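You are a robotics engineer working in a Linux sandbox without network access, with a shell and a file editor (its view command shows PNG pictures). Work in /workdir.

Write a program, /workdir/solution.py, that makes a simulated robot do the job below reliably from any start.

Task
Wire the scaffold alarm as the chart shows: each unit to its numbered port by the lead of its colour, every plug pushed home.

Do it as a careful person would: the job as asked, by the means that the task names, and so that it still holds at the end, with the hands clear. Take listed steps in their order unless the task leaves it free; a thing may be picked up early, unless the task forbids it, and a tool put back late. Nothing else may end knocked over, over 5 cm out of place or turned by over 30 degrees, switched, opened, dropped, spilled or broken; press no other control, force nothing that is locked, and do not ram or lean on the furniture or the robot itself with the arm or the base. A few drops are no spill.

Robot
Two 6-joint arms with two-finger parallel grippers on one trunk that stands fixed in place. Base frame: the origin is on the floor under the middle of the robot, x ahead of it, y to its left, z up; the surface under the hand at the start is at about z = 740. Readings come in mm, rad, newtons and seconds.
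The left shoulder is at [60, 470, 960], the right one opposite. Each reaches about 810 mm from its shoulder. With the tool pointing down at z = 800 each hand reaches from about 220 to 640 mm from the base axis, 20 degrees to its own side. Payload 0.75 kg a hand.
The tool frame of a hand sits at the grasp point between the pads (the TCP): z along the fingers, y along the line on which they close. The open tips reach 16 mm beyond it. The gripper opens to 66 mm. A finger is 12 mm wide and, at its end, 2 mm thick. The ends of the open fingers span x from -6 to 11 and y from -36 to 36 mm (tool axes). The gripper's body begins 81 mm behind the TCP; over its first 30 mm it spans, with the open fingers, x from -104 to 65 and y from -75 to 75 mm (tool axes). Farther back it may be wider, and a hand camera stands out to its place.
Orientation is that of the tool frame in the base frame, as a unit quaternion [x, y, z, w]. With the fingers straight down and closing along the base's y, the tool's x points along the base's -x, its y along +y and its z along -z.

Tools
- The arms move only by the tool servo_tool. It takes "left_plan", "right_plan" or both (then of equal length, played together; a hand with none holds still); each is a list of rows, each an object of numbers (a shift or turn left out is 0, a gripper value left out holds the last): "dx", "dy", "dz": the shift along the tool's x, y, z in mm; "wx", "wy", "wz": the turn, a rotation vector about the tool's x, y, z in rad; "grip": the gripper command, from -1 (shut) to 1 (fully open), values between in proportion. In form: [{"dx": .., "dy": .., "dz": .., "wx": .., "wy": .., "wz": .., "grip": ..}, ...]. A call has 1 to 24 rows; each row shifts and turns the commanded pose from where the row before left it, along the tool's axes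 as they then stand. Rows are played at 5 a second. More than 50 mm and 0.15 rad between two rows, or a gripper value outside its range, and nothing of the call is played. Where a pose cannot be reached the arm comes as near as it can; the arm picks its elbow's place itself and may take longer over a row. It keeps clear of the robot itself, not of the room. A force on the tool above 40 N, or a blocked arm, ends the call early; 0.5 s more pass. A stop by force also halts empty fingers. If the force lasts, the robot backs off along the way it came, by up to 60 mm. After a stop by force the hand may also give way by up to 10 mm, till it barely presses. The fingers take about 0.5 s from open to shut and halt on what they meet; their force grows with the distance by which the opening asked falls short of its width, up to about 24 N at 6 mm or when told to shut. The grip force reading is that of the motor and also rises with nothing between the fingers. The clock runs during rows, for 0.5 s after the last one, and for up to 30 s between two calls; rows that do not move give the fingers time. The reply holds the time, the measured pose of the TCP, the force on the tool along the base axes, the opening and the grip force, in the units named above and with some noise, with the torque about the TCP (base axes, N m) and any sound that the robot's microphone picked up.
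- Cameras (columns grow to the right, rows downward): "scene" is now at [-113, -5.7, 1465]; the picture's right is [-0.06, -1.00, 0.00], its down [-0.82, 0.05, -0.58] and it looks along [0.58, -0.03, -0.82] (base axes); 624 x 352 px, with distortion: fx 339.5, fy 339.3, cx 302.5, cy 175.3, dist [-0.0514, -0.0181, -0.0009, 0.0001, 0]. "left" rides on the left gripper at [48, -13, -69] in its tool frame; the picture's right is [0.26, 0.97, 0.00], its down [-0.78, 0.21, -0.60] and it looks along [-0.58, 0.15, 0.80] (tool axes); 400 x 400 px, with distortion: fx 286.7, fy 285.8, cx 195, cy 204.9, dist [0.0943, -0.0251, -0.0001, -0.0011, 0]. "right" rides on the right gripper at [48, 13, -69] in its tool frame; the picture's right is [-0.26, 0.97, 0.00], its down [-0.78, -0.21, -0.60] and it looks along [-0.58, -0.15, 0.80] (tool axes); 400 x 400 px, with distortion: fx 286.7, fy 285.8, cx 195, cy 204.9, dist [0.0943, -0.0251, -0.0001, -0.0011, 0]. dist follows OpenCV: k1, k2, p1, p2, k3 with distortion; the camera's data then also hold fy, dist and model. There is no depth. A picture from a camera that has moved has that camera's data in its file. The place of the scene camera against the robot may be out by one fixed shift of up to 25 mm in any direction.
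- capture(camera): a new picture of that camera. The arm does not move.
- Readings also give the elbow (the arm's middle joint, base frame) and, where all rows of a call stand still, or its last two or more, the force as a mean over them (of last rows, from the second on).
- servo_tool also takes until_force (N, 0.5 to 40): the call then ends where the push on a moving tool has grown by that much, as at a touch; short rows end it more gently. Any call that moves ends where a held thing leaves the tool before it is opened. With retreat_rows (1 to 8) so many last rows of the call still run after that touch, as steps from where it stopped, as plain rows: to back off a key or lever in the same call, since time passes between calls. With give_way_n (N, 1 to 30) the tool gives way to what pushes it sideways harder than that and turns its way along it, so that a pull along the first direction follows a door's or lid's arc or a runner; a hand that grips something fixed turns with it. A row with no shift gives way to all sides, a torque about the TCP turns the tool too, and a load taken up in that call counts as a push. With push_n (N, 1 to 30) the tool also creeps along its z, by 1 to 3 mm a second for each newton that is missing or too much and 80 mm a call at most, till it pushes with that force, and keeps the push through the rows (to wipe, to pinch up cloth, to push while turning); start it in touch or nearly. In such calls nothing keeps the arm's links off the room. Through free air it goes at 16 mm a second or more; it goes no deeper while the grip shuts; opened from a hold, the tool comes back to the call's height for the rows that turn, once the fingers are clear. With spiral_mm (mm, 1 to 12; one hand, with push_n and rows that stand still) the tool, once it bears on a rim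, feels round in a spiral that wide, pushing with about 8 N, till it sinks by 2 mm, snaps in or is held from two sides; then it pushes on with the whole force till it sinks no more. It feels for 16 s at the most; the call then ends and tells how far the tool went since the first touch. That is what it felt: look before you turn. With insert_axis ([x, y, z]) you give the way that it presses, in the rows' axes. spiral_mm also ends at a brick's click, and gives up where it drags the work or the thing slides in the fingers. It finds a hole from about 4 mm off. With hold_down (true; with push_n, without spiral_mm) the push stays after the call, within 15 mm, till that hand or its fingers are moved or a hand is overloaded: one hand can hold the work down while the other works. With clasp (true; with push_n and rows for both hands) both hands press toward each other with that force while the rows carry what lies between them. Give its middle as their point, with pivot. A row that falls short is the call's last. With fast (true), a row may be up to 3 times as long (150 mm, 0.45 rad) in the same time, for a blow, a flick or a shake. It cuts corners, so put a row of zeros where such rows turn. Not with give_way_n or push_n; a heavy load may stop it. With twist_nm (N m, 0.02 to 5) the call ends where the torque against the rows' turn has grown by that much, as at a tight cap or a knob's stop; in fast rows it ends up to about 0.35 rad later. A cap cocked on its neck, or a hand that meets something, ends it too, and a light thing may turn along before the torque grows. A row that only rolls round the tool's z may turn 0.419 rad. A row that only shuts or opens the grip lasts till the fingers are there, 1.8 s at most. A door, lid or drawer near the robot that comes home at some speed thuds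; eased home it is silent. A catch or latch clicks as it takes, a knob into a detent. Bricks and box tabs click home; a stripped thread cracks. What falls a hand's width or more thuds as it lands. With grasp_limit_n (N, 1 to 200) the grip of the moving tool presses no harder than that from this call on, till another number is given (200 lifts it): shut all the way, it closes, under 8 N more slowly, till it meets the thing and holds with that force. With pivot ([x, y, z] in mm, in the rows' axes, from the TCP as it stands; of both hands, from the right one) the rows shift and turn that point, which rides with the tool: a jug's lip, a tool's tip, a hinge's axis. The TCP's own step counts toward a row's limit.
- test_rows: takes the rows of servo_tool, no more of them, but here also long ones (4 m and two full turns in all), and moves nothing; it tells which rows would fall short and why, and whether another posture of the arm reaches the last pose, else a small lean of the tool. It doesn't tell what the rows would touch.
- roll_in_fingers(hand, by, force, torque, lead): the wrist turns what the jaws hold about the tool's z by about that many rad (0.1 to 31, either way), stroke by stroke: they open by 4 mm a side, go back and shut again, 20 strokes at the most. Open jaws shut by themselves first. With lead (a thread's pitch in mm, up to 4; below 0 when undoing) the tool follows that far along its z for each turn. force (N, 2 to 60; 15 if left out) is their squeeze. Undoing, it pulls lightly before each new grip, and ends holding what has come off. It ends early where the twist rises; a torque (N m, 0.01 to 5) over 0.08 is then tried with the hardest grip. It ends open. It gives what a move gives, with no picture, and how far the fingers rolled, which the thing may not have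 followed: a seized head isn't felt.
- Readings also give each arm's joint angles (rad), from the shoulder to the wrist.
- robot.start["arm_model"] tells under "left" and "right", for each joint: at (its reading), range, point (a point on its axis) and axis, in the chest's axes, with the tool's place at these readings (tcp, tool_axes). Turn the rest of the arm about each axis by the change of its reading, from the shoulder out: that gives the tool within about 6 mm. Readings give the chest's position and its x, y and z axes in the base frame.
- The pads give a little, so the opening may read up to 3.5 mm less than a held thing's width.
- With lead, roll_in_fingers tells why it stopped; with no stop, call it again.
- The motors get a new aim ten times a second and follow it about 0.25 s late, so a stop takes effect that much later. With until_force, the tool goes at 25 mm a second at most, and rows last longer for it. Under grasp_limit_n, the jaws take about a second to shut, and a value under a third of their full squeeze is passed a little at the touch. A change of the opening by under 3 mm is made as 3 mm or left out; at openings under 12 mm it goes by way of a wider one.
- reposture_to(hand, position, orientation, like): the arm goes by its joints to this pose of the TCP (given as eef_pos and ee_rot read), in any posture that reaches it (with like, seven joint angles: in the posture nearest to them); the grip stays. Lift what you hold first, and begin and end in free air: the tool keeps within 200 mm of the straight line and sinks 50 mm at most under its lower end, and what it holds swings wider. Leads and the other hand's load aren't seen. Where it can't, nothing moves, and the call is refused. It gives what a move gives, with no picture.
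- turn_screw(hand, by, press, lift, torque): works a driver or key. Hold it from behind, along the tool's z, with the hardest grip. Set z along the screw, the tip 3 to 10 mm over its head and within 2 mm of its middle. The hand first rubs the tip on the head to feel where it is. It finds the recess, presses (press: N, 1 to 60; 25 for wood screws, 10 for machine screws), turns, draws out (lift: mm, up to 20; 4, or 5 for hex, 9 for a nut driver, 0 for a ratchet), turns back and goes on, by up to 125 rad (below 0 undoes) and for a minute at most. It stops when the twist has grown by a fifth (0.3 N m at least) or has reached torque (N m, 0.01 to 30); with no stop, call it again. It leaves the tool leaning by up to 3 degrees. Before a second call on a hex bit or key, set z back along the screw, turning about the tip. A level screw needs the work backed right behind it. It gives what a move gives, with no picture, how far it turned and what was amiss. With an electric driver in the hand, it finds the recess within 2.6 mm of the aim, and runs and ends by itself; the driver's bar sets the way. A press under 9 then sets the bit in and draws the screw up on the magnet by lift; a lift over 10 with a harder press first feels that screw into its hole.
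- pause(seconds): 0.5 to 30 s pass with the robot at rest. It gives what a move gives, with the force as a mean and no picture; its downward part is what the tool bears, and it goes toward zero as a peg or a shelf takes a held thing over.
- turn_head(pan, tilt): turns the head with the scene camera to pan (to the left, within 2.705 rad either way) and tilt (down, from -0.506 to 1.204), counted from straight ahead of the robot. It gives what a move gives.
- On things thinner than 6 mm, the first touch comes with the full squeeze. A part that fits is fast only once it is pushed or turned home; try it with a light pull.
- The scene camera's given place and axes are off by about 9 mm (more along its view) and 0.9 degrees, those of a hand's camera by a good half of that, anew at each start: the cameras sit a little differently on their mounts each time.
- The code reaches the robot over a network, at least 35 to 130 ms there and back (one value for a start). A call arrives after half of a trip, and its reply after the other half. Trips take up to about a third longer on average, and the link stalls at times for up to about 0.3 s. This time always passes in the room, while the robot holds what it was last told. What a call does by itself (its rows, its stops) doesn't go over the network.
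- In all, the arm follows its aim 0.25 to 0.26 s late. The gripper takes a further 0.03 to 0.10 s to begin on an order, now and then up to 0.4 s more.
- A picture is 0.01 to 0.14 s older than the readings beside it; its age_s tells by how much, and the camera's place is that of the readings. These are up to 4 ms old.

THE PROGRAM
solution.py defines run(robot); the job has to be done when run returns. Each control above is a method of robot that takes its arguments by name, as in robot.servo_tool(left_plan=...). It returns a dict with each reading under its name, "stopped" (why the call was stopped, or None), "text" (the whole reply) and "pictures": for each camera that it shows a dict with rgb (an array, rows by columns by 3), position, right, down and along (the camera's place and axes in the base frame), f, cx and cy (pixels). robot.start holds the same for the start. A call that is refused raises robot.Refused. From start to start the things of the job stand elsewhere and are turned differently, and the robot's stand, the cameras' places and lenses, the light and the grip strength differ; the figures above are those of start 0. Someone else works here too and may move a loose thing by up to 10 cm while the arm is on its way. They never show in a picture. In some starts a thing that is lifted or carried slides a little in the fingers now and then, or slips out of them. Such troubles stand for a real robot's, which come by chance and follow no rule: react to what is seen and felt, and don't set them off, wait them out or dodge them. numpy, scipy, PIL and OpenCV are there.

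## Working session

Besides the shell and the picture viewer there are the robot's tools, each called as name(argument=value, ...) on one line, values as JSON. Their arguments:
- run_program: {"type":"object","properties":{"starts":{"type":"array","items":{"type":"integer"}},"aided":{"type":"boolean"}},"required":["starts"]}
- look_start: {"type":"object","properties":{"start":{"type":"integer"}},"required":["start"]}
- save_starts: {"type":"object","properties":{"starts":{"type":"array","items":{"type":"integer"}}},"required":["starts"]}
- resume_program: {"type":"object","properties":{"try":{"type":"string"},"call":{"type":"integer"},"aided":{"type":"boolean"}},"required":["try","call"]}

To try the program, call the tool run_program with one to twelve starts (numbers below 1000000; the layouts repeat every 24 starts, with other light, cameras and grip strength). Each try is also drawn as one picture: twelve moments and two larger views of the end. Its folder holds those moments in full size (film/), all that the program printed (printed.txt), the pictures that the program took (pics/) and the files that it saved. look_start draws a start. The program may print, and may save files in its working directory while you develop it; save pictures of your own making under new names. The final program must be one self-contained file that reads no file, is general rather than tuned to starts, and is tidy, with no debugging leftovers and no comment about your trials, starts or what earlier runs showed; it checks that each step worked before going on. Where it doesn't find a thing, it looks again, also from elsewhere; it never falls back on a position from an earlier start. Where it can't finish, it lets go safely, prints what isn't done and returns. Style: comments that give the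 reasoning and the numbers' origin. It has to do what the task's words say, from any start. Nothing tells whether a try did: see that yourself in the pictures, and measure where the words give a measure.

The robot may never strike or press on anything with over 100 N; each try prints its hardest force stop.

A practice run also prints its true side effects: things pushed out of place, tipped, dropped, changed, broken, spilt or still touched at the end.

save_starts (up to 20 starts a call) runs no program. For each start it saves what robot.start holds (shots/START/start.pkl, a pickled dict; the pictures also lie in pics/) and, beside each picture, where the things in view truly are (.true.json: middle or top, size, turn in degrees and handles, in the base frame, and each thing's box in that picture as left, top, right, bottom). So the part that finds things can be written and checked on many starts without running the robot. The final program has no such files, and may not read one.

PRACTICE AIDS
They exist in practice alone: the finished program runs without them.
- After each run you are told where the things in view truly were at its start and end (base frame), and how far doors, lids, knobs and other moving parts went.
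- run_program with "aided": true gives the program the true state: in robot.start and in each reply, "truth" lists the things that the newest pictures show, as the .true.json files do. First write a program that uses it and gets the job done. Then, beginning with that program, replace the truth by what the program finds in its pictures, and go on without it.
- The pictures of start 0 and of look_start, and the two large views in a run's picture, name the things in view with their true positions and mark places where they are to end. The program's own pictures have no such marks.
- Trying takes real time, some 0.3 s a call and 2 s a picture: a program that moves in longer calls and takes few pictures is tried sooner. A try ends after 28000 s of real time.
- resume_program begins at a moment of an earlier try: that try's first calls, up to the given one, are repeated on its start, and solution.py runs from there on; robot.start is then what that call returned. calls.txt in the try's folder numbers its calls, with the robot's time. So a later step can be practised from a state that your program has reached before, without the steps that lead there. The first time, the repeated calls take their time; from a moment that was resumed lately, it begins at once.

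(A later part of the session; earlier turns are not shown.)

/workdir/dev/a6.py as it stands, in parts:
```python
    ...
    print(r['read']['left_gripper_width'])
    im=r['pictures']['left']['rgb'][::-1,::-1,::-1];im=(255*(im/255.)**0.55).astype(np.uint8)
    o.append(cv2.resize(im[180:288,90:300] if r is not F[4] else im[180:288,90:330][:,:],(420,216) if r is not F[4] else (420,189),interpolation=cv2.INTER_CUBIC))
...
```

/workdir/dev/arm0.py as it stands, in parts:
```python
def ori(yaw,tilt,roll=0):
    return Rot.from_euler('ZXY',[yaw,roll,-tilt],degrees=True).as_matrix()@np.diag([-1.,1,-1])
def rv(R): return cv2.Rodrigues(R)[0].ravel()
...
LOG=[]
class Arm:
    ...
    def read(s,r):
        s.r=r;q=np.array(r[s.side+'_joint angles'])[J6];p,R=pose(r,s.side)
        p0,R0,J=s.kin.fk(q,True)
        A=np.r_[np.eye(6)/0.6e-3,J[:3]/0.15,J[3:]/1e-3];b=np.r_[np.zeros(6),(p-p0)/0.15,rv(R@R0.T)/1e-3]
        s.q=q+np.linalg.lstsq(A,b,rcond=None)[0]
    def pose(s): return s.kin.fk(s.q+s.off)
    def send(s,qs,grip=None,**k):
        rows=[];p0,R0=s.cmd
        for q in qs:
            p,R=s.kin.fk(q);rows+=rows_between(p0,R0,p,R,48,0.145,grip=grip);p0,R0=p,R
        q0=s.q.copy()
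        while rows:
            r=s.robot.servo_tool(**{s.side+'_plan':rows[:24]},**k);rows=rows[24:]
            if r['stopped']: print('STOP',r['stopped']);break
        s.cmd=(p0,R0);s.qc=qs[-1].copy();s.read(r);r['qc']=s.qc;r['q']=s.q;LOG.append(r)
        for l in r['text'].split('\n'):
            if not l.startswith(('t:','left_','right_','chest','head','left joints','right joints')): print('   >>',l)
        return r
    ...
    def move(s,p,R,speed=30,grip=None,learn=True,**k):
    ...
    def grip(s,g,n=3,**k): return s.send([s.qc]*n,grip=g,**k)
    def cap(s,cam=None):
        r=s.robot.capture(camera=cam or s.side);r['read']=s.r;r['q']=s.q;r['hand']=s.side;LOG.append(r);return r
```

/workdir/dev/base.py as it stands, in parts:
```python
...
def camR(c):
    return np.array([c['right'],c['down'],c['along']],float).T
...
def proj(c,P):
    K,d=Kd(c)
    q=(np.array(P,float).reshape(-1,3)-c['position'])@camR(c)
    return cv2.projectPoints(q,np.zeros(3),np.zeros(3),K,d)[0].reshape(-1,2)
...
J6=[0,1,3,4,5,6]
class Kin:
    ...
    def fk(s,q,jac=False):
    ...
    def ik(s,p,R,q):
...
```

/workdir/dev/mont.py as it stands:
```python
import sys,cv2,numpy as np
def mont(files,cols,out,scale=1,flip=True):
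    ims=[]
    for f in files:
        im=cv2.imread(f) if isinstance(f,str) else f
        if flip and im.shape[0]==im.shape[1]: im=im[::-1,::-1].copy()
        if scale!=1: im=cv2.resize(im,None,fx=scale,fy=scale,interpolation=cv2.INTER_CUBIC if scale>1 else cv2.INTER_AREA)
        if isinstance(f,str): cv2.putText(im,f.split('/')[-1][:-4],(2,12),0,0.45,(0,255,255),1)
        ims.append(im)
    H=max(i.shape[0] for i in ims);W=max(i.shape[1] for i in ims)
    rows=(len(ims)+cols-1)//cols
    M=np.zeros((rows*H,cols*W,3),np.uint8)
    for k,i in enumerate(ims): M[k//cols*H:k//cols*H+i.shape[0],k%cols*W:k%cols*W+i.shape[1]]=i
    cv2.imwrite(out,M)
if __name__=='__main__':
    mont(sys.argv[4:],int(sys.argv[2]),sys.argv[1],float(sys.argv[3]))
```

```bash
cd /workdir; cat > dev/e4.py <<'EOF'
def run(robot):
    LOG.append(robot.start)
    L=Arm(robot,'left');Rr=Arm(robot,'right')
    L.off=np.array([7,1,5,-1,-42,7])/1e3;Rr.off=np.array([-13,1,2,33,-18,-7])/1e3
    Rr.move([300,-400,1000],ori(0,0))
    try:
        for C,hd,sy,tilt in (((430,381,741.3),84,253.9,25),):
            C=np.array(C,float);R=ori(hd,tilt);a=np.array([np.cos(np.radians(hd)),np.sin(np.radians(hd)),0])
            up=np.array([0,0,1.])
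            P=C+up*1.5-R@[6,0,16]
            P=P+a*(a@(C-a*2-(P+R@[2,0,10])))
            L.move(P+up*80,R,grip=0.0);L.move(P+up*25,R)
            for z in (14,7,3,0): L.move(P+up*z,R,speed=8);print('at',L.pose()[0]-P,L.r['left_contact_force'])
            L.cap()
            r=L.grip(-1,5);print('width',r['left_gripper_width'],r['left_finger_force']);L.cap()
            pg,Rg=L.pose();pin=Rg.T@(C+up*6.5+a*22-pg);pin[1]=0;print('pin in tool',pin)
            L.move(P+up*35,R,speed=10)
            R2=ori(0,tilt);S=np.array([504.5,sy,775.25]);x=np.array([1.,0,0])
            L.move(S-x*45-R2@pin,R2)
            def tip():
                p,Rm=L.pose();return p+Rm@pin-S
            for dy,dz in ((0,4),(0,2.5),(0,1.2),(0,0),(0,-1.2),(0,-2.5),(0,-4),(3.5,0),(2.2,0),(1.1,0),(-1.1,0),(-2.2,0),(-3.5,0),(0,0)):
                T=S+[0,dy,dz];o=[]
                for d in (22,12,6,2):
                    L.move(T-x*d-R2@pin,R2,speed=8);o.append(tip().round(1).tolist())
                F0=np.array(L.r['left_contact_force']);q0=L.qc.copy();qd0=L.kin.ik(T-x*2-R2@pin,R2,L.q)
                print((dy,dz),o[1:])
                for d in (-2,-6):
                    qd=L.kin.ik(T-x*d-R2@pin,R2,L.q);r=L.send([q0+qd-qd0]);print('      ',d,tip().round(1),(r['left_contact_force']-F0).round())
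                if (dy,dz)==(0,0): L.cap()
            for d in (-9,-12,-15,-18,-21,-24,-27):
                qd=L.kin.ik(T-x*d-R2@pin,R2,L.q);r=L.send([q0+qd-qd0]);print('      ',d,tip().round(1),(r['left_contact_force']-F0).round(),((L.q-L.qc)*1e3).round())
            L.cap()
            L.send([L.q]);L.grip(-0.3);L.cap()
            p,Rm=L.pose();L.move(p+[-25,0,30],Rm,speed=10);L.grip(1);L.cap()
            L.move(p+[-60,0,70],Rm)
    finally:
        pickle.dump(LOG,open('log.pkl','wb'))
EOF
cat dev/base.py dev/arm0.py dev/e4.py > solution.py
```

```text
(no output)
```

run_program(starts=[9])

```text
start 9: the program ran to its end; ended at 130 s after 113 calls; force stops 1, the hardest at 40 N; side effects: none; picture: runs/006_start9/film.png
truly, at the start (base frame, mm): red lead middle [469.0, 254.0, 743.0]; red plug middle [471.0, 436.0, 746.0], turned -45.0 degrees; red plug middle [468.0, 72.0, 746.0], turned -43.0 degrees; white lead middle [275.0, 214.0, 743.0]; white plug middle [268.0, 396.0, 746.0], turned -43.0 degrees; white plug middle [281.0, 33.0, 746.0], turned -46.0 degrees; orange lead middle [411.0, 201.0, 743.0]; orange plug middle [430.0, 381.0, 746.0], turned -51.0 degrees; orange plug middle [392.0, 20.0, 746.0], turned -51.0 degrees; blue lead middle [363.0, 309.0, 743.0]; blue plug middle [407.0, 486.0, 746.0], turned -58.0 degrees; blue plug middle [319.0, 133.0, 746.0], turned -60.0 degrees; green lead middle [337.0, -246.0, 743.0]; green plug middle [346.0, -64.0, 746.0], turned -54.0 degrees; green plug middle [329.0, -427.0, 746.0], turned -51.0 degrees; purple lead middle [458.0, -269.0, 743.0]
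truly, at the end (base frame, mm): red lead middle [469.0, 254.0, 743.0]; red plug middle [471.0, 436.0, 746.0], turned -45.0 degrees; red plug middle [468.0, 72.0, 746.0], turned -40.0 degrees; white lead middle [274.0, 214.0, 743.0]; white plug middle [268.0, 396.0, 746.0], turned -40.0 degrees; white plug middle [281.0, 33.0, 746.0], turned -55.0 degrees; orange lead middle [360.0, 153.0, 743.0]; orange plug middle [463.0, 265.0, 750.0], turned 32.0 degrees; orange plug middle [392.0, -4.0, 746.0], turned -43.0 degrees; blue lead middle [339.0, 298.0, 743.0]; blue plug middle [402.0, 471.0, 746.0], turned 23.0 degrees; blue plug middle [303.0, 122.0, 746.0], turned 101.0 degrees; green lead middle [337.0, -246.0, 743.0]; green plug middle [346.0, -64.0, 746.0], turned -54.0 degrees; green plug middle [329.0, -427.0, 746.0], turned -51.0 degrees; purple lead middle [458.0, -269.0, 743.0]
       -2 [-0.  -0.4 -2.1] [-7.  1.  3.]
       -6 [ 0.4 -0.6 -2.2] [-18.   4.   9.]
(0, -4) [[-13.1, -0.5, -3.8], [-5.9, 1.6, -4.3], [-3.2, 0.6, -4.8]]
       -2 [-0.5  0.6 -5.6] [-2.  0.  1.]
       -6 [-0.3 -0.2 -7.7] [-9.  0.  5.]
(3.5, 0) [[-11.0, 2.6, 1.9], [-5.3, 4.9, -1.3], [-2.3, 2.7, -0.5]]
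       -2 [ 0.5  1.8 -0.6] [-3. -1.  1.]
       -6 [ 2.3 -0.1 -0.2] [-8.  1.  4.]
(2.2, 0) [[-13.1, 2.6, -0.8], [-5.4, 1.0, 2.1], [-0.7, 0.8, 0.5]]
       -2 [ 1.5 -0.  -0.1] [-8.  4.  1.]
       -6 [ 3.3 -0.1 -0.2] [-16.   5.   5.]
(1.1, 0) [[-11.6, 3.2, -0.6], [-6.2, 2.5, -1.3], [-2.6, 2.1, -0.2]]
       -2 [0.2 0.3 0.1] [-2. -3.  0.]
       -6 [ 2.1  0.2 -0.2] [-7. -0.  1.]
(-1.1, 0) [[-12.4, -1.6, 0.2], [-6.1, -0.9, 0.0], [-0.5, -1.9, 0.6]]
       -2 [ 0.2 -1.7 -0.7] [-5.  2.  2.]
       -6 [ 0.4 -1.9 -1. ] [-13.   3.   8.]
(-2.2, 0) [[-14.4, -0.4, -0.8], [-6.8, -2.3, 0.1], [-2.4, -4.0, -0.7]]
       -2 [-0.4 -4.8 -1.5] [-7.  1.  0.]
       -6 [-0.3 -5.7 -3.5] [-14.   2.   2.]
(-3.5, 0) [[-10.8, -4.1, 0.6], [-4.5, -3.4, 1.0], [-2.6, -2.2, 0.2]]
       -2 [ 0.3 -1.9 -0.9] [-4.  2.  2.]
       -6 [ 0.6 -2.1 -1.1] [-14.   5.   6.]
(0, 0) [[-11.2, -1.1, 0.3], [-5.4, -0.0, -0.1], [-2.5, -0.2, -0.7]]
       -2 [-0.6 -0.2 -0.7] [ 1.  1. -1.]
       -6 [ 2.  -0.1 -0.7] [-5.  2.  4.]
       -9 [ 2.5 -0.1 -0.9] [-13.   5.   8.] [ 15. -20.  16.  10.   7.  14.]
       -12 [ 3.  -0.5 -1.1] [-18.   7.  10.] [ 18. -23.  20.  13.  11.  10.]
       -15 [ 3.  -0.8 -2.2] [-22.   6.  12.] [ 22. -25.  26.  14.  12.  14.]
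       -18 [ 3.8 -0.6 -3.8] [-24.   6.  13.] [ 25. -25.  33.  11.  10.  22.]
STOP stopped in row 1 (left hand): the force on the tool passed its limit at 40 N (the readings are from after the stop); the commanded pose is now the measured one
   >> stops so far: 1, the hardest at 40 N
   >> stopped in row 1 (left hand): the force on the tool passed its limit at 40 N (the readings are from after the stop); the commanded pose is now the measured one
       -21 [ 3.9 -0.5 -5. ] [ 5. -3.  4.] [ 29. -26.  38.   9.  15.  27.]
   >> stops so far: 1, the hardest at 40 N
       -24 [ 3.7 -0.5 -4.9] [-1.  2. -0.] [ 32. -31.  47.   8.  16.  34.]
   >> stops so far: 1, the hardest at 40 N
       -27 [ 3.8 -0.7 -5. ] [-8.  3.  1.] [ 36. -35.  54.   9.  19.  36.]
   >> stops so far: 1, the hardest at 40 N
   >> stops so far: 1, the hardest at 40 N
   >> stops so far: 1, the hardest at 40 N
   >> stops so far: 1, the hardest at 40 N
   >> stops so far: 1, the hardest at 40 N
```

```bash
cd /workdir; head -30 runs/006_start9/printed.txt | cut -c1-200;  python3 dev/mont.py m1.png 4 0.8 $(ls runs/006_start9/pics/*left.png | grep -v 000_ | head -15)
```

```text
at [ 0.14 -1.01 13.17] [-0.4, 1.3, 4.0]
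at [-0.84 -1.09  6.81] [-1.3, 1.1, 3.8]
at [ 0.21 -0.42  2.71] [0.0, -1.0, 3.3]
at [ 3.68 -1.39  0.82] [-7.9, 3.1, 3.8]
width 11.9 31.2
pin in tool [-19.64   0.    22.88]
(0, 4) [[-11.8, 0.1, 3.5], [-4.9, 0.3, 3.7], [-1.7, 0.5, 4.5]]
       -2 [ 0.4 -0.9  3. ] [-3.  1. -1.]
       -6 [ 3.1 -0.6  2.5] [-8.  4.  1.]
(0, 2.5) [[-11.9, -0.7, 2.4], [-5.7, -1.0, 1.7], [-2.5, 0.0, 2.1]]
       -2 [ 0.8 -0.3  2.2] [-1.  0.  3.]
       -6 [ 2.5 -0.2  2.1] [-4.  1.  4.]
(0, 1.2) [[-11.6, 0.2, 2.6], [-6.7, -0.4, 1.4], [-2.7, 0.3, 0.6]]
       -2 [ 0.9 -0.1  1.3] [-5.  3.  1.]
       -6 [ 3.8 -0.4  1.2] [-13.   6.   6.]
(0, 0) [[-11.4, 1.2, 0.6], [-4.8, -0.1, -0.5], [-2.6, 0.5, -0.4]]
       -2 [ 1.3 -0.2  0.5] [-4.  2.  2.]
       -6 [ 2.7 -0.2  0.5] [-9.  3.  5.]
(0, -1.2) [[-12.7, -1.1, -1.6], [-5.3, 0.6, -0.8], [-2.2, 0.4, -0.5]]
       -2 [ 0.6 -0.2  0.4] [-2.  0.  3.]
       -6 [ 2.5 -0.2  0.5] [-8.  2.  6.]
(0, -2.5) [[-13.1, -1.3, -3.0], [-5.9, -0.2, -2.8], [-1.5, -0.2, -1.4]]
       -2 [-0.  -0.4 -2.1] [-7.  1.  3.]
       -6 [ 0.4 -0.6 -2.2] [-18.   4.   9.]
(0, -4) [[-13.1, -0.5, -3.8], [-5.9, 1.6, -4.3], [-3.2, 0.6, -4.8]]
       -2 [-0.5  0.6 -5.6] [-2.  0.  1.]
       -6 [-0.3 -0.2 -7.7] [-9.  0.  5.]
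(3.5, 0) [[-11.0, 2.6, 1.9], [-5.3, 4.9, -1.3], [-2.3, 2.7, -0.5]]
       -2 [ 0.5  1.8 -0.6] [-3. -1.  1.]
       -6 [ 2.3 -0.1 -0.2] [-8.  1.  4.]
```

View /workdir/m1.png

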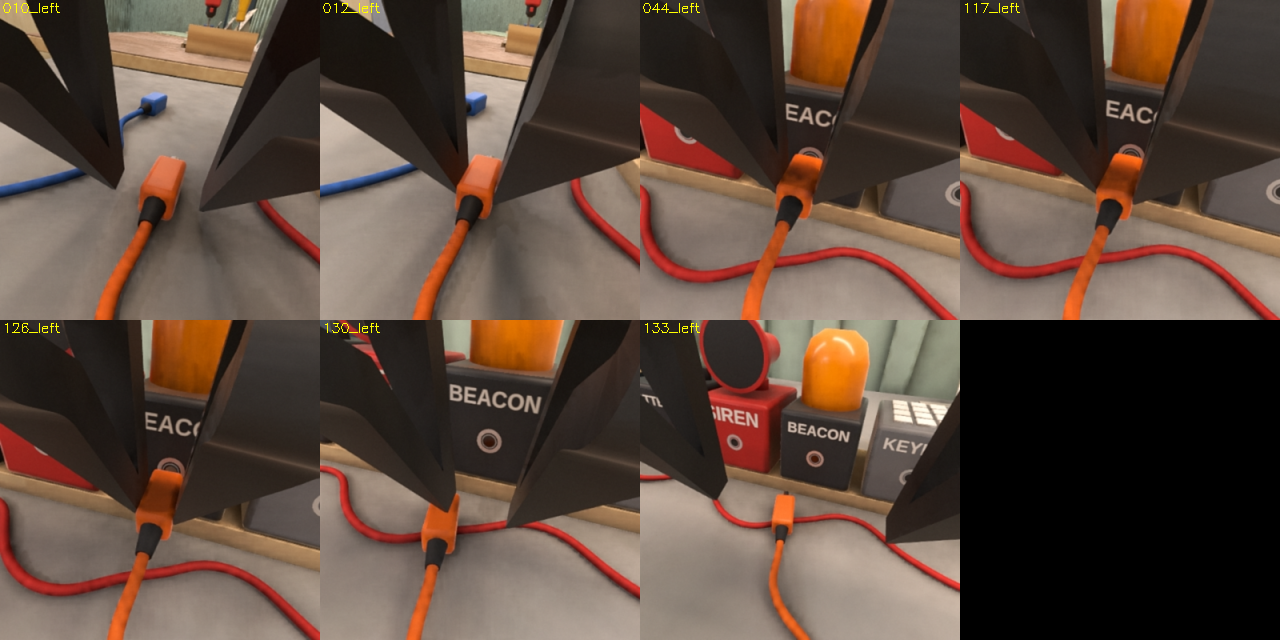

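```bash
cd /workdir
cat > dev/a8.py <<'EOF'
exec(open('dev/base.py').read())
np.set_printoptions(precision=1,linewidth=200)
f=lambda v:' '.join('%6.1f'%x for x in v)
for run,sl in (('005',slice(38,47)),('006',slice(-24,-8))):
    L=pickle.load(open(f'runs/{run}_start9/log.pkl','rb'))
    K=Kin(L[0]['arm_model']['left'],np.array([0,0,960.]))
    M=[r for r in L if 'qc' in r][1:]
    for b in M[sl]:
        p,R,J=K.fk(b['q'],True);F=np.array(b['left_contact_force']);T=np.array(b['left_ft_torque'])
        print('lag',f((b['q']-b['qc'])*1e3),'| tau',f(J.T@np.r_[F/1e3,T]),'| F',f(F),'| T',' '.join('%5.2f'%x for x in T))
    print(J[:3].round())
# free-air: regress reading on lags
L=pickle.load(open('runs/004_start9/log.pkl','rb'));K=Kin(L[0]['arm_model']['left'],np.array([0,0,960.]))
A=[];B=[]
for r in L:
    if r.get('tag','').startswith('step'):
        q=np.array(r['left_joint angles'])[J6];qc=K.ik(*r['cmd'][1:],q);p,R,J=K.fk(q,True)
        A.append(np.r_[q-qc,1e-3]);B.append(np.r_[J[:3,:3].T@r['left_contact_force']/1e3,J[3:,3:].T@r['left_ft_torque']])
A=np.array(A);B=np.array(B);C=np.linalg.lstsq(A,B,rcond=None)[0];print(C.T.round(),(A@C-B).std(0).round(2),B.std(0).round(2))
EOF
python3 dev/a8.py
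```

```text
lag    2.4  -14.7    4.3    4.4    0.7   -0.4 | tau   -0.3    0.4    3.0    0.2    1.2   -0.0 | F   -7.9    5.2    2.0 | T -0.22 -0.17 -0.15
lag    2.2  -14.0   -5.9   19.8    4.9  -18.5 | tau    0.1   -0.7    0.3   -0.0    0.3   -0.0 | F   -2.1    0.8    2.5 | T  0.08 -0.02  0.00
lag    4.0  -14.3    4.8   14.9    0.4  -13.3 | tau   -0.2    0.0    2.6    0.2    1.2   -0.1 | F   -7.3    4.4    2.9 | T -0.07 -0.10 -0.10
lag    3.2  -14.8    3.8   16.7   -0.7  -14.8 | tau   -0.1   -0.1    2.4    0.2    1.0   -0.0 | F   -7.2    4.1    2.8 | T -0.21 -0.17 -0.12
lag    7.0  -13.0    5.0   18.5    3.3  -12.9 | tau    0.1    0.4    4.3    0.4    1.8   -0.1 | F  -12.0    6.3    3.7 | T -0.22 -0.16 -0.19
lag   11.2  -12.6    8.4   22.0    6.8  -12.1 | tau    1.2    0.7    5.5    0.7    2.1   -0.0 | F  -16.4    5.8    4.5 | T -0.20 -0.17 -0.14
lag   15.7  -12.1   13.7   20.5    7.7   -4.5 | tau    1.5    0.7    6.8    0.9    2.8   -0.0 | F  -20.7    7.2    6.3 | T -0.21 -0.12 -0.13
lag   20.2   -9.7   15.5   25.8   13.1   -6.3 | tau    1.9    1.3    8.9    1.2    3.7   -0.1 | F  -26.4    9.3    7.4 | T -0.24 -0.12 -0.22
lag   24.2   -9.2   18.9   28.8   16.3   -4.1 | tau    3.0    1.4   10.2    1.6    4.1   -0.0 | F  -31.3    9.0    8.6 | T -0.23 -0.16 -0.15
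[[-211. -153. -343.  -75. -102.    0.]
 [-417.   98.  220.  -51.  169.    0.]
 [  -0. -465. -258.  -32.  -32.    0.]]
lag   -3.9   23.6   -9.8   26.6    2.1  -27.1 | tau    0.3    1.1   -2.2   -0.1   -1.1    0.1 | F    7.6   -5.3   -5.4 | T  0.24  0.16  0.19
lag    3.6  -14.3    5.8   16.5   -5.5  -15.8 | tau   -0.2   -0.3    2.4    0.2    1.1   -0.1 | F   -7.3    4.8    3.4 | T -0.20 -0.16 -0.16
lag    5.5  -13.7    4.5    9.3   -3.5   -5.3 | tau   -0.2   -0.1    2.6    0.3    1.1    0.0 | F   -7.8    4.7    3.0 | T -0.28 -0.14 -0.08
lag    5.2  -16.5   11.3   -3.3   -6.2   10.3 | tau   -0.4   -0.0    2.7    0.2    1.4   -0.0 | F   -7.3    4.7    3.3 | T  0.05  0.00 -0.01
lag    5.5  -16.5   15.9   -5.1   -9.9   13.5 | tau   -0.3   -0.4    3.8    0.4    1.8    0.0 | F  -11.6    6.8    5.2 | T -0.20 -0.19 -0.09
lag   10.6  -20.5   20.0    6.4   -0.0    9.6 | tau    0.5   -0.5    6.6    0.8    3.0    0.0 | F  -21.0    9.4    8.9 | T -0.19 -0.21 -0.06
lag   -2.0   20.8   -7.2   26.8    5.0  -24.2 | tau    0.3    0.9   -2.7   -0.2   -1.3    0.1 | F    8.8   -5.8   -5.7 | T  0.20  0.13  0.17
lag    5.9  -13.8    4.2    5.8   -3.2   -4.9 | tau   -0.4    0.2    2.5    0.1    1.0   -0.1 | F   -6.4    4.8    2.1 | T -0.22 -0.15 -0.18
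lag    4.3  -13.0    3.1   10.0   -3.7   -5.3 | tau   -0.0   -0.4    2.1    0.2    0.9   -0.0 | F   -7.0    3.9    3.3 | T -0.19 -0.17 -0.12
lag    5.0  -12.7    5.6    7.7   -6.8   -0.6 | tau    0.1    0.4    3.0    0.3    1.1   -0.0 | F   -8.3    4.2    2.0 | T -0.22 -0.17 -0.15
lag    8.5  -15.8   10.8    4.7   -4.6    5.0 | tau   -0.5    0.9    3.3    0.2    1.3   -0.1 | F   -7.7    5.4    1.1 | T -0.22 -0.17 -0.18
lag   10.7  -17.4   12.7    6.8   -0.4    7.9 | tau    0.3   -0.3    4.2    0.5    1.8   -0.0 | F  -13.5    6.2    5.5 | T -0.21 -0.20 -0.11
lag   14.8  -20.1   15.8   10.3    6.9   13.8 | tau    0.6   -1.1    6.2    0.7    3.0   -0.0 | F  -21.2    9.4   10.3 | T -0.22 -0.24 -0.11
lag   18.5  -22.7   19.9   13.5   11.3   10.4 | tau    1.0   -0.9    8.0    1.0    3.8    0.0 | F  -26.6   10.9   11.7 | T -0.19 -0.24 -0.07
lag   22.2  -24.5   26.4   14.4   12.4   14.4 | tau    2.3   -1.3    8.6    1.3    3.9    0.0 | F  -30.6    9.9   13.8 | T -0.19 -0.23 -0.08
lag   24.5  -24.5   32.6   10.8   10.3   21.6 | tau    2.4   -1.4    9.3    1.4    4.3    0.0 | F  -32.8   10.7   15.0 | T -0.24 -0.16 -0.09
[[-208. -148. -341.  -74.  -99.    0.]
 [-420.   94.  217.  -49.  171.    0.]
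 [  -0. -466. -264.  -33.  -33.    0.]]
[[  16.   19.  -43.  -32.   44.    6. -562.]
 [ 122.   74.  154.  158. -146.   20. 1453.]
 [ 259.  -28.  284.  213. -215.  -54. 2804.]
 [  -6.    0.   -5.   -2.    7.   -0.  -31.]
 [ -18.    0.   -4.  -37.   67.  -11. -415.]
 [  -4.    0.   -4.    1.    5.    1.   -9.]] [0.3 0.5 0.9 0.  0.1 0. ] [0.6 1.3 2.2 0.1 0.2 0.1]
```

```bash
cd /workdir; cat > dev/e5.py <<'EOF'
def run(robot):
    LOG.append(robot.start)
    L=Arm(robot,'left');Rr=Arm(robot,'right')
    L.off=np.array([7,1,5,-1,-42,7])/1e3;Rr.off=np.array([-13,1,2,33,-18,-7])/1e3
    Rr.move([300,-400,1000],ori(0,0))
    up=np.array([0,0,1.]);x=np.array([1.,0,0])
    try:
        for L,C,hd,sy,tilt,mode in ((L,(430,381,741.3),84,253.9,25,'spiral'),(Rr,(329,-427,741.3),-96,-190.75,25,'ff'),(L,(268,396,741.3),92,318.6,25,'push')):
            h=L.side;print('=====',mode)
            C=np.array(C,float);R=ori(hd,tilt);a=np.array([np.cos(np.radians(hd)),np.sin(np.radians(hd)),0])
            P=C+up*0.5-R@[6,0,16]
            P=P+a*(a@(C-a*0-(P+R@[2,0,10])))
            L.move(P+up*80,R,grip=0.0);L.move(P+up*25,R)
            for z in (14,7,3,0,-3): L.move(P+up*z,R,speed=8,learn=z>1);print('at',L.pose()[0]-P,L.r[h+'_contact_force'])
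            L.cap()
            r=L.grip(-1,5);print('width',r[h+'_gripper_width'],r[h+'_finger_force']);L.cap()
            pg,Rg=L.pose();pin=Rg.T@(C+up*6.5+a*22-pg);pin[1]=0;print('pin in tool',pin)
            L.move(P+up*35,R,speed=10)
            R2=ori(0,tilt);S=np.array([504+sy*0.004,sy,775.25])
            L.move(S-x*45-R2@pin,R2)
            def tip():
                p,Rm=L.pose();return p+Rm@pin-S
            def show(t): print('   ',t,tip().round(1),np.degrees(rv(L.pose()[1]@R2.T)).round(1),(L.r[h+'_contact_force']-F0).round(),((L.q-L.qc)*1e3).round())
            T=S+up*0.5
            for d in (22,12,6,2):
                L.move(T-x*d-R2@pin,R2,speed=8);F0=np.array(L.r[h+'_contact_force']);show(d)
            L.cap()
            ax=[float(v) for v in L.cmd[1].T@x]
            if mode=='spiral':
                L.send([L.qc]*3,push_n=25,spiral_mm=4,insert_axis=ax);show('spiral');L.cap()
            elif mode=='push':
                try: L.send([L.qc]*15,push_n=25,insert_axis=ax)
                except robot.Refused as e: print(e)
                show('push');L.cap()
            else:
                q0=L.qc.copy();qd0=L.kin.ik(T-x*2-R2@pin,R2,L.q);K=np.array([140,200,300,110,190,60.])
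                for d,F in ((2,0),(4,3),(5,7),(6,11),(7,15),(8,19),(9,23),(9,27)):
                    qd=L.kin.ik(T+x*d-R2@pin,R2,L.q);p,Rm,J=L.kin.fk(qd,True)
                    tau=J.T@np.r_[x*F,np.cross(Rm@pin,x*F)/1e0]*1e-3 if False else (J[:3].T@(x*F)+J[3:].T@np.cross(Rm@pin,x*F))/1e3
                    r=L.send([q0+qd-qd0+tau/K]);show((d,F))
                    if r['stopped']: break
                L.cap()
            p,Rm=L.pose()
            r=robot.reposture_to(hand=h,position=L.r[h+'_eef_pos'],orientation=L.r[h+'_ee_rot']);print([l for l in r['text'].split('\n') if not l.startswith(('left','right','chest','head'))]);L.cmd=pose(L.r,h);L.qc=L.q.copy();L.read(r);show('relaxed')
            L.grip(-0.3);L.cap()
            L.move(p+[-25,0,30],Rm,speed=10);L.grip(1);L.cap()
            L.move(p+[-60,0,70],Rm)
    finally:
        pickle.dump(LOG,open('log.pkl','wb'))
EOF
cat dev/base.py dev/arm0.py dev/e5.py > solution.py
```

```text
(no output)
```

run_program(starts=[9])

```text
start 9: the program ran to its end; ended at 120 s after 86 calls; force stops 3, the hardest at 49 N; side effects: none; picture: runs/007_start9/film.png
truly, at the start (base frame, mm): red lead middle [469.0, 254.0, 743.0]; red plug middle [471.0, 436.0, 746.0], turned -45.0 degrees; red plug middle [468.0, 72.0, 746.0], turned -43.0 degrees; white lead middle [275.0, 214.0, 743.0]; white plug middle [268.0, 396.0, 746.0], turned -43.0 degrees; white plug middle [281.0, 33.0, 746.0], turned -46.0 degrees; orange lead middle [411.0, 201.0, 743.0]; orange plug middle [430.0, 381.0, 746.0], turned -51.0 degrees; orange plug middle [392.0, 20.0, 746.0], turned -51.0 degrees; blue lead middle [363.0, 309.0, 743.0]; blue plug middle [407.0, 486.0, 746.0], turned -58.0 degrees;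 blue plug middle [319.0, 133.0, 746.0], turned -60.0 degrees; green lead middle [337.0, -246.0, 743.0]; green plug middle [346.0, -64.0, 746.0], turned -54.0 degrees; green plug middle [329.0, -427.0, 746.0], turned -51.0 degrees; purple lead middle [458.0, -269.0, 743.0]
truly, at the end (base frame, mm): red lead middle [469.0, 254.0, 743.0]; red plug middle [471.0, 436.0, 746.0], turned -45.0 degrees; red plug middle [468.0, 72.0, 746.0], turned -43.0 degrees; white lead middle [273.0, 214.0, 743.0]; white plug middle [259.0, 396.0, 746.0], turned -53.0 degrees; white plug middle [281.0, 33.0, 746.0], turned -46.0 degrees; orange lead middle [373.0, 156.0, 750.0]; orange plug middle [487.0, 255.0, 776.0], turned 35.0 degrees; orange plug middle [392.0, -2.0, 746.0], turned -131.0 degrees; blue lead middle [340.0, 300.0, 743.0]; blue plug middle [403.0, 473.0, 746.0], turned 20.0 degrees; blue plug middle [303.0, 124.0, 746.0], turned 97.0 degrees; green lead middle [376.0, -188.0, 757.0]; green plug middle [346.0, -64.0, 746.0], turned -163.0 degrees; green plug middle [487.0, -190.0, 776.0], turned 43.0 degrees; purple lead middle [458.0, -269.0, 743.0]
2.  2.  1.]
   >> stops so far: 1, the hardest at 40 N
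   >> stops so far: 1, the hardest at 40 N
   >> stops so far: 1, the hardest at 40 N
   >> stops so far: 1, the hardest at 40 N
===== push
   >> stops so far: 1, the hardest at 40 N
   >> stops so far: 1, the hardest at 40 N
   >> stops so far: 1, the hardest at 40 N
at [-1.8   0.61 13.18] [1.2, -1.8, 4.7]
   >> stops so far: 1, the hardest at 40 N
at [ 0.89 -0.36  7.06] [-2.3, 1.2, 5.6]
   >> stops so far: 1, the hardest at 40 N
at [ 0.17 -0.12  2.76] [-0.7, -0.2, 4.0]
   >> stops so far: 1, the hardest at 40 N
at [-0.47  0.57 -0.27] [-3.4, 2.2, 7.9]
   >> stops so far: 1, the hardest at 40 N
at [-0.13  0.45 -0.29] [-7.5, 5.0, 22.1]
STOP stopped in row 1 (left hand): the force on the tool passed its limit at 49 N (the readings are from after the stop); the commanded pose is now the measured one
   >> stops so far: 2, the hardest at 49 N
   >> stopped in row 1 (left hand): the force on the tool passed its limit at 49 N (the readings are from after the stop); the commanded pose is now the measured one
width 22.3 0.1
pin in tool [-17.03   0.    19.95]
   >> stops so far: 2, the hardest at 49 N
   >> stops so far: 2, the hardest at 49 N
   >> stops so far: 2, the hardest at 49 N
    22 [-21.9  -0.9  -0.2] [ 0.2  0.1 -0. ] [0. 0. 0.] [ 10.  -9.  14.  23.  14. -16.]
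   >> stops so far: 2, the hardest at 49 N
    12 [-12.7   0.7  -0.7] [ 0.3  0.2 -0.1] [0. 0. 0.] [ 10.  -8.  15.  22.  16. -17.]
   >> stops so far: 2, the hardest at 49 N
    6 [-6.1  0.7  0.7] [-0.1 -0.1  0.3] [0. 0. 0.] [  9. -10.  18.  14.  13.  -5.]
   >> stops so far: 2, the hardest at 49 N
    2 [-1.8 -0.   1.2] [ 0.1 -0.2 -0.4] [0. 0. 0.] [  9. -11.  19.  10.  10.  -9.]
STOP stopped in row 6 (left hand): the force on the tool passed its limit at 47 N (the readings are from after the stop); the commanded pose is now the measured one
   >> stops so far: 3, the hardest at 49 N
   >> stopped in row 6 (left hand): the force on the tool passed its limit at 47 N (the readings are from after the stop); the commanded pose is now the measured one
    push [14.1 -1.   0.9] [ 0.9  0.9 -0.5] [ 8. -6.  3.] [  -4.   25.  -61.  109.   64. -130.]
['t: 113.5', 'stops so far: 3, the hardest at 49 N']
    relaxed [13.6 -0.5 -0.1] [ 0.9  0.9 -0.4] [ 7. -4.  1.] [-1.  1.  2. -2. -1.  4.]
   >> stops so far: 3, the hardest at 49 N
   >> stops so far: 3, the hardest at 49 N
   >> stops so far: 3, the hardest at 49 N
   >> stops so far: 3, the hardest at 49 N
```

```bash
cd /workdir; head -32 runs/007_start9/printed.txt | cut -c1-260;  python3 dev/mont.py m1.png 6 0.7 $(ls runs/007_start9/pics/*[t].png | grep -v 000_ | head -18)
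```

```text
===== spiral
at [ 1.09  0.5  13.33] [1.3, 0.1, 4.0]
at [ 0.88 -1.64  8.12] [-6.9, 3.7, 4.8]
at [-0.65 -1.86  2.34] [1.7, -0.8, 4.2]
at [ 0.15 -1.   -0.86] [2.2, -1.3, 3.4]
at [ 0.66 -0.99 -1.22] [-10.2, 3.2, 9.5]
width 11.9 31.1
pin in tool [-18.37   0.    19.18]
    22 [-22.3  -0.9  -0.1] [ 0.3  0.  -0.1] [0. 0. 0.] [  5. -10.   4.   1.  -2.   6.]
    12 [-12.1  -0.5   1.5] [ 0.1 -0.  -0.3] [0. 0. 0.] [  4. -13.   5.   5.  -2.  -2.]
    6 [-5.7  0.5  0.8] [-0.  0.  0.] [0. 0. 0.] [  2. -14.   5.   7.  -3.  -3.]
    2 [-1.9 -0.   0.1] [-0.1 -0.   0. ] [0. 0. 0.] [  2. -12.   5.   5.  -5.  -0.]
STOP stopped in row 3 (left hand): the force on the tool passed its limit at 40 N (the readings are from after the stop); the commanded pose is now the measured one
   >> the left tool went since the first touch: [7.4, 0.0, -0.1]
   >> heard: snap
   >> stops so far: 1, the hardest at 40 N
   >> stopped in row 3 (left hand): the force on the tool passed its limit at 40 N (the readings are from after the stop); the commanded pose is now the measured one
    spiral [ 8.3  0.1 -1. ] [1.4 2.9 0.5] [ 6. -3.  2.] [ -12.   22.  -85.  135.   88. -147.]
['t: 37.9', 'stops so far: 1, the hardest at 40 N']
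    relaxed [ 8.2  0.3 -0.8] [1.5 2.9 0.6] [ 5. -4.  6.] [ 0. -0. -0. -1.  2.  2.]
   >> stops so far: 1, the hardest at 40 N
   >> stops so far: 1, the hardest at 40 N
   >> stops so far: 1, the hardest at 40 N
   >> stops so far: 1, the hardest at 40 N
===== ff
   >> stops so far: 1, the hardest at 40 N
   >> stops so far: 1, the hardest at 40 N
   >> stops so far: 1, the hardest at 40 N
at [ 0.38 -0.91 14.06] [3.1, 3.1, 4.8]
   >> stops so far: 1, the hardest at 40 N
at [-0.21  1.27  6.95] [-7.3, -3.8, 4.1]
   >> stops so far: 1, the hardest at 40 N
```

View /workdir/m1.png

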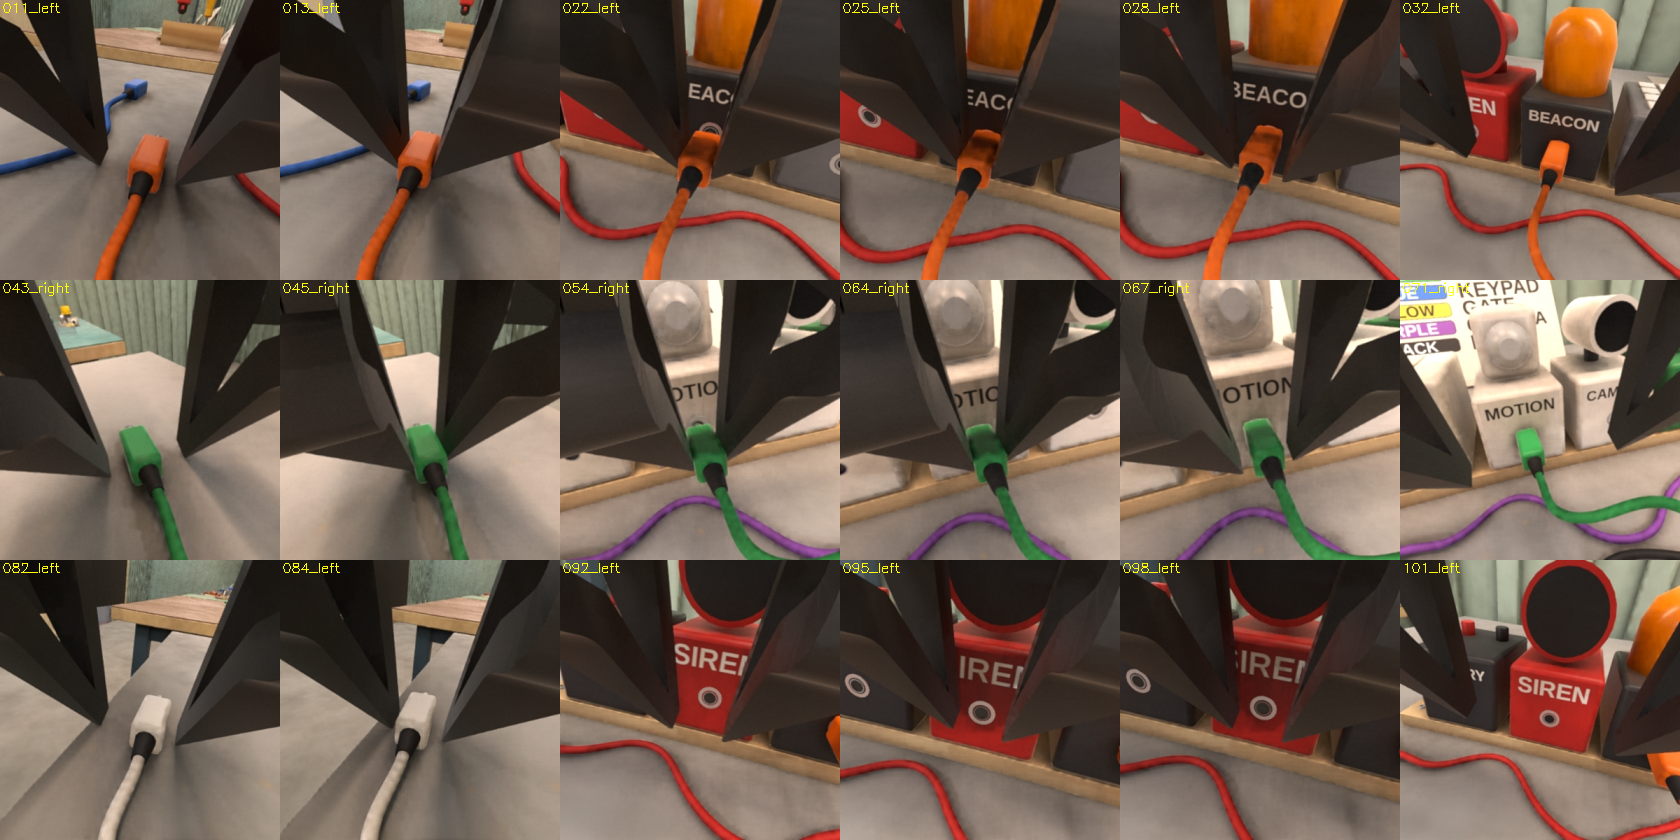

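```bash
cd /workdir; sed -i "s/'right joints')/'right joints','stops so')/" dev/arm0.py; grep -v 'stops so' runs/007_start9/printed.txt | sed -n 20,46p | cut -c1-200
```

```text
at [ 0.38 -0.91 14.06] [3.1, 3.1, 4.8]
at [-0.21  1.27  6.95] [-7.3, -3.8, 4.1]
at [-0.1  -0.06  3.87] [0.7, 0.2, 3.3]
at [-0.99  0.17 -0.3 ] [0.2, 0.6, 5.2]
at [-0.57 -0.04 -0.34] [-1.1, 2.0, 15.8]
width 11.9 31.2
pin in tool [-17.5    0.    20.05]
    22 [-21.4  -0.3   0.9] [ 0.1  0.2 -0.1] [0. 0. 0.] [ -3.  -4.   1.  16.  -9. -13.]
    12 [-12.6  -0.1  -1.1] [ 0.1  0.2 -0.1] [0. 0. 0.] [ -3.  -1.   3.  14. -12.  -9.]
    6 [-6.1 -1.7  0.4] [-0.3  0.1 -0.1] [0. 0. 0.] [ -4.  -3.   4.  12.  -7. -10.]
    2 [-2.2  0.9  1.9] [0.  0.1 0. ] [0. 0. 0.] [ -3.  -4.   0.  21.  -2. -18.]
    (2, 0) [ 0.2 -0.3  0.4] [-0.   0.3 -0.1] [-2. -1.  0.] [ -2.  -5.   6.  20.  -3. -13.]
    (4, 3) [ 2.1 -0.1  0.6] [-0.1  0.4 -0.1] [-1.  4. -0.] [  4.  -2.   7.  25.   1. -17.]
    (5, 7) [3.6 0.1 0.4] [-0.   0.4 -0.2] [-7.  0. -1.] [ 11.   2.   8.  31.   4. -17.]
    (6, 11) [ 6.  -0.1  0.4] [-0.2  0.4  0.1] [-9.  2. -3.] [ 17.   7.  10.  34.   5. -26.]
   >> heard: snap
    (7, 15) [8.2 0.  0.4] [-0.   0.3 -0. ] [-10.   4.  -5.] [ 23.  12.  10.  38.   5. -25.]
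    (8, 19) [ 8.6 -0.1  0.2] [ 0.   0.4 -0.3] [-19.  -0.  -2.] [ 32.  15.  14.  42.  10. -20.]
    (9, 23) [ 8.7 -0.1  0.1] [-0.   0.4 -0.3] [-24.   1.  -2.] [ 41.  16.  21.  46.  12. -20.]
    (9, 27) [8.8 0.1 0.1] [-0.   0.5 -0.2] [-28.   1.  -4.] [ 49.  19.  24.  51.  14. -23.]
    relaxed [ 8.7 -0.4  0.3] [-0.1  0.5 -0.2] [5. 6. 8.] [ 0. -1.  1. -2.  2.  1.]
===== push
at [-1.8   0.61 13.18] [1.2, -1.8, 4.7]
at [ 0.89 -0.36  7.06] [-2.3, 1.2, 5.6]
at [ 0.17 -0.12  2.76] [-0.7, -0.2, 4.0]
at [-0.47  0.57 -0.27] [-3.4, 2.2, 7.9]
at [-0.13  0.45 -0.29] [-7.5, 5.0, 22.1]
```

```bash
cd /workdir
cat > dev/e6.py <<'EOF'
def run(robot):
    LOG.append(robot.start)
    L=Arm(robot,'left');Rr=Arm(robot,'right')
    L.off=np.array([7,1,5,-1,-42,7])/1e3;Rr.off=np.array([-13,1,2,33,-18,-7])/1e3
    Rr.move([350,-300,1000],ori(0,0))
    L.move([380,170,880],ori(0,0),grip=-0.6)
    Rr.move([380,-60,900],ori(90,50))
    for yaw in (0,-90,-180,90):
        if yaw==-180: L.move([380,170,880],ori(-135,0))
        if yaw==90: L.move([380,170,880],ori(-90,0));L.move([380,170,880],ori(0,0))
        L.move([380,170,880],ori(yaw,0));r=Rr.cap();r['other']=L.pose();r['own']=Rr.pose()
    L.move([380,60,880],ori(0,0));Rr.move([380,-90,860],ori(90,50))
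    for yaw in (0,-90):
        L.move([380,60,880],ori(yaw,0));r=Rr.cap();r['other']=L.pose();r['own']=Rr.pose()
    pickle.dump(LOG,open('log.pkl','wb'))
EOF
cat dev/base.py dev/arm0.py dev/e6.py > solution.py
cat > dev/a9.py <<'EOF'
exec(open('dev/base.py').read())
import sys;sys.path.insert(0,'dev');from mont import mont
L=pickle.load(open('runs/008_start9/log.pkl','rb'))
o=[]
for r,ax in zip([r for r in L if 'other' in r],(0,1,0,1,0,1)):
    c=dict(r['pictures']['right']);p,R=r['own'];c['position']=p+R@(np.array([48.19,12.8,-69.88])+[-6.2,-1.75,0])
    pm,Rm=pose(r['read'],'right');Rc=R@Rot.from_rotvec([-.004,.004,-.005]).as_matrix()@Rm.T@camR(c);c['right'],c['down'],c['along']=Rc.T
    p,R=r['other'];s=2 if len(o)<4 else 4
    u,t=np.meshgrid((np.arange(480)-240)/s,(np.arange(440)-400)/s+10)
    G=p+u[...,None]*R[:,ax]+t[...,None]*R[:,2];uv=proj(c,G).reshape(*u.shape,2).astype(np.float32)
    im=cv2.remap(c['rgb'],uv[...,0],uv[...,1],cv2.INTER_CUBIC)[...,::-1].copy();im=(255*(im/255.)**0.6).astype(np.uint8)
    for k in range(-120,121,20): cv2.putText(im,'|%d'%k,(int(240+k*s)-1,437),0,0.35,(255,0,255),1)
    for k in range(-180,21,20): cv2.putText(im,'_%d'%k,(0,int(400+(k-10)*s)),0,0.35,(255,0,255),1)
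    cv2.putText(im,'xy'[ax]+' cam '+str(((c['position']-p)@R).round()),(60,12),0,.45,(0,255,255),1)
    o.append(im)
mont(o,3,'m1.png',flip=False)
EOF
```

```text
(no output)
```

run_program(starts=[9])

```text
start 9: the program ran to its end; ended at 48 s after 20 calls; force stops 0; side effects: none; picture: runs/008_start9/film.png
truly, at the start (base frame, mm): red lead middle [469.0, 254.0, 743.0]; red plug middle [471.0, 436.0, 746.0], turned -45.0 degrees; red plug middle [468.0, 72.0, 746.0], turned -43.0 degrees; white lead middle [275.0, 214.0, 743.0]; white plug middle [268.0, 396.0, 746.0], turned -43.0 degrees; white plug middle [281.0, 33.0, 746.0], turned -46.0 degrees; orange lead middle [411.0, 201.0, 743.0]; orange plug middle [430.0, 381.0, 746.0], turned -51.0 degrees; orange plug middle [392.0, 20.0, 746.0], turned -51.0 degrees; blue lead middle [363.0, 309.0, 743.0]; blue plug middle [407.0, 486.0, 746.0], turned -58.0 degrees; blue plug middle [319.0, 133.0, 746.0], turned -60.0 degrees; green lead middle [337.0, -246.0, 743.0]; green plug middle [346.0, -64.0, 746.0], turned -54.0 degrees; green plug middle [329.0, -427.0, 746.0], turned -51.0 degrees; purple lead middle [458.0, -269.0, 743.0]
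truly, at the end (base frame, mm): red lead middle [469.0, 254.0, 743.0]; red plug middle [471.0, 436.0, 746.0], turned -45.0 degrees; red plug middle [468.0, 72.0, 746.0], turned -43.0 degrees; white lead middle [275.0, 214.0, 743.0]; white plug middle [268.0, 396.0, 746.0], turned -43.0 degrees; white plug middle [281.0, 33.0, 746.0], turned -46.0 degrees; orange lead middle [411.0, 201.0, 743.0]; orange plug middle [430.0, 381.0, 746.0], turned -51.0 degrees; orange plug middle [392.0, 20.0, 746.0], turned -51.0 degrees; blue lead middle [363.0, 309.0, 743.0]; blue plug middle [407.0, 486.0, 746.0], turned -58.0 degrees; blue plug middle [319.0, 133.0, 746.0], turned -60.0 degrees; green lead middle [337.0, -246.0, 743.0]; green plug middle [346.0, -64.0, 746.0], turned -54.0 degrees; green plug middle [329.0, -427.0, 746.0], turned -51.0 degrees; purple lead middle [458.0, -269.0, 743.0]
```

```bash
cd /workdir; python3 dev/a9.py
```

```text
(no output)
```

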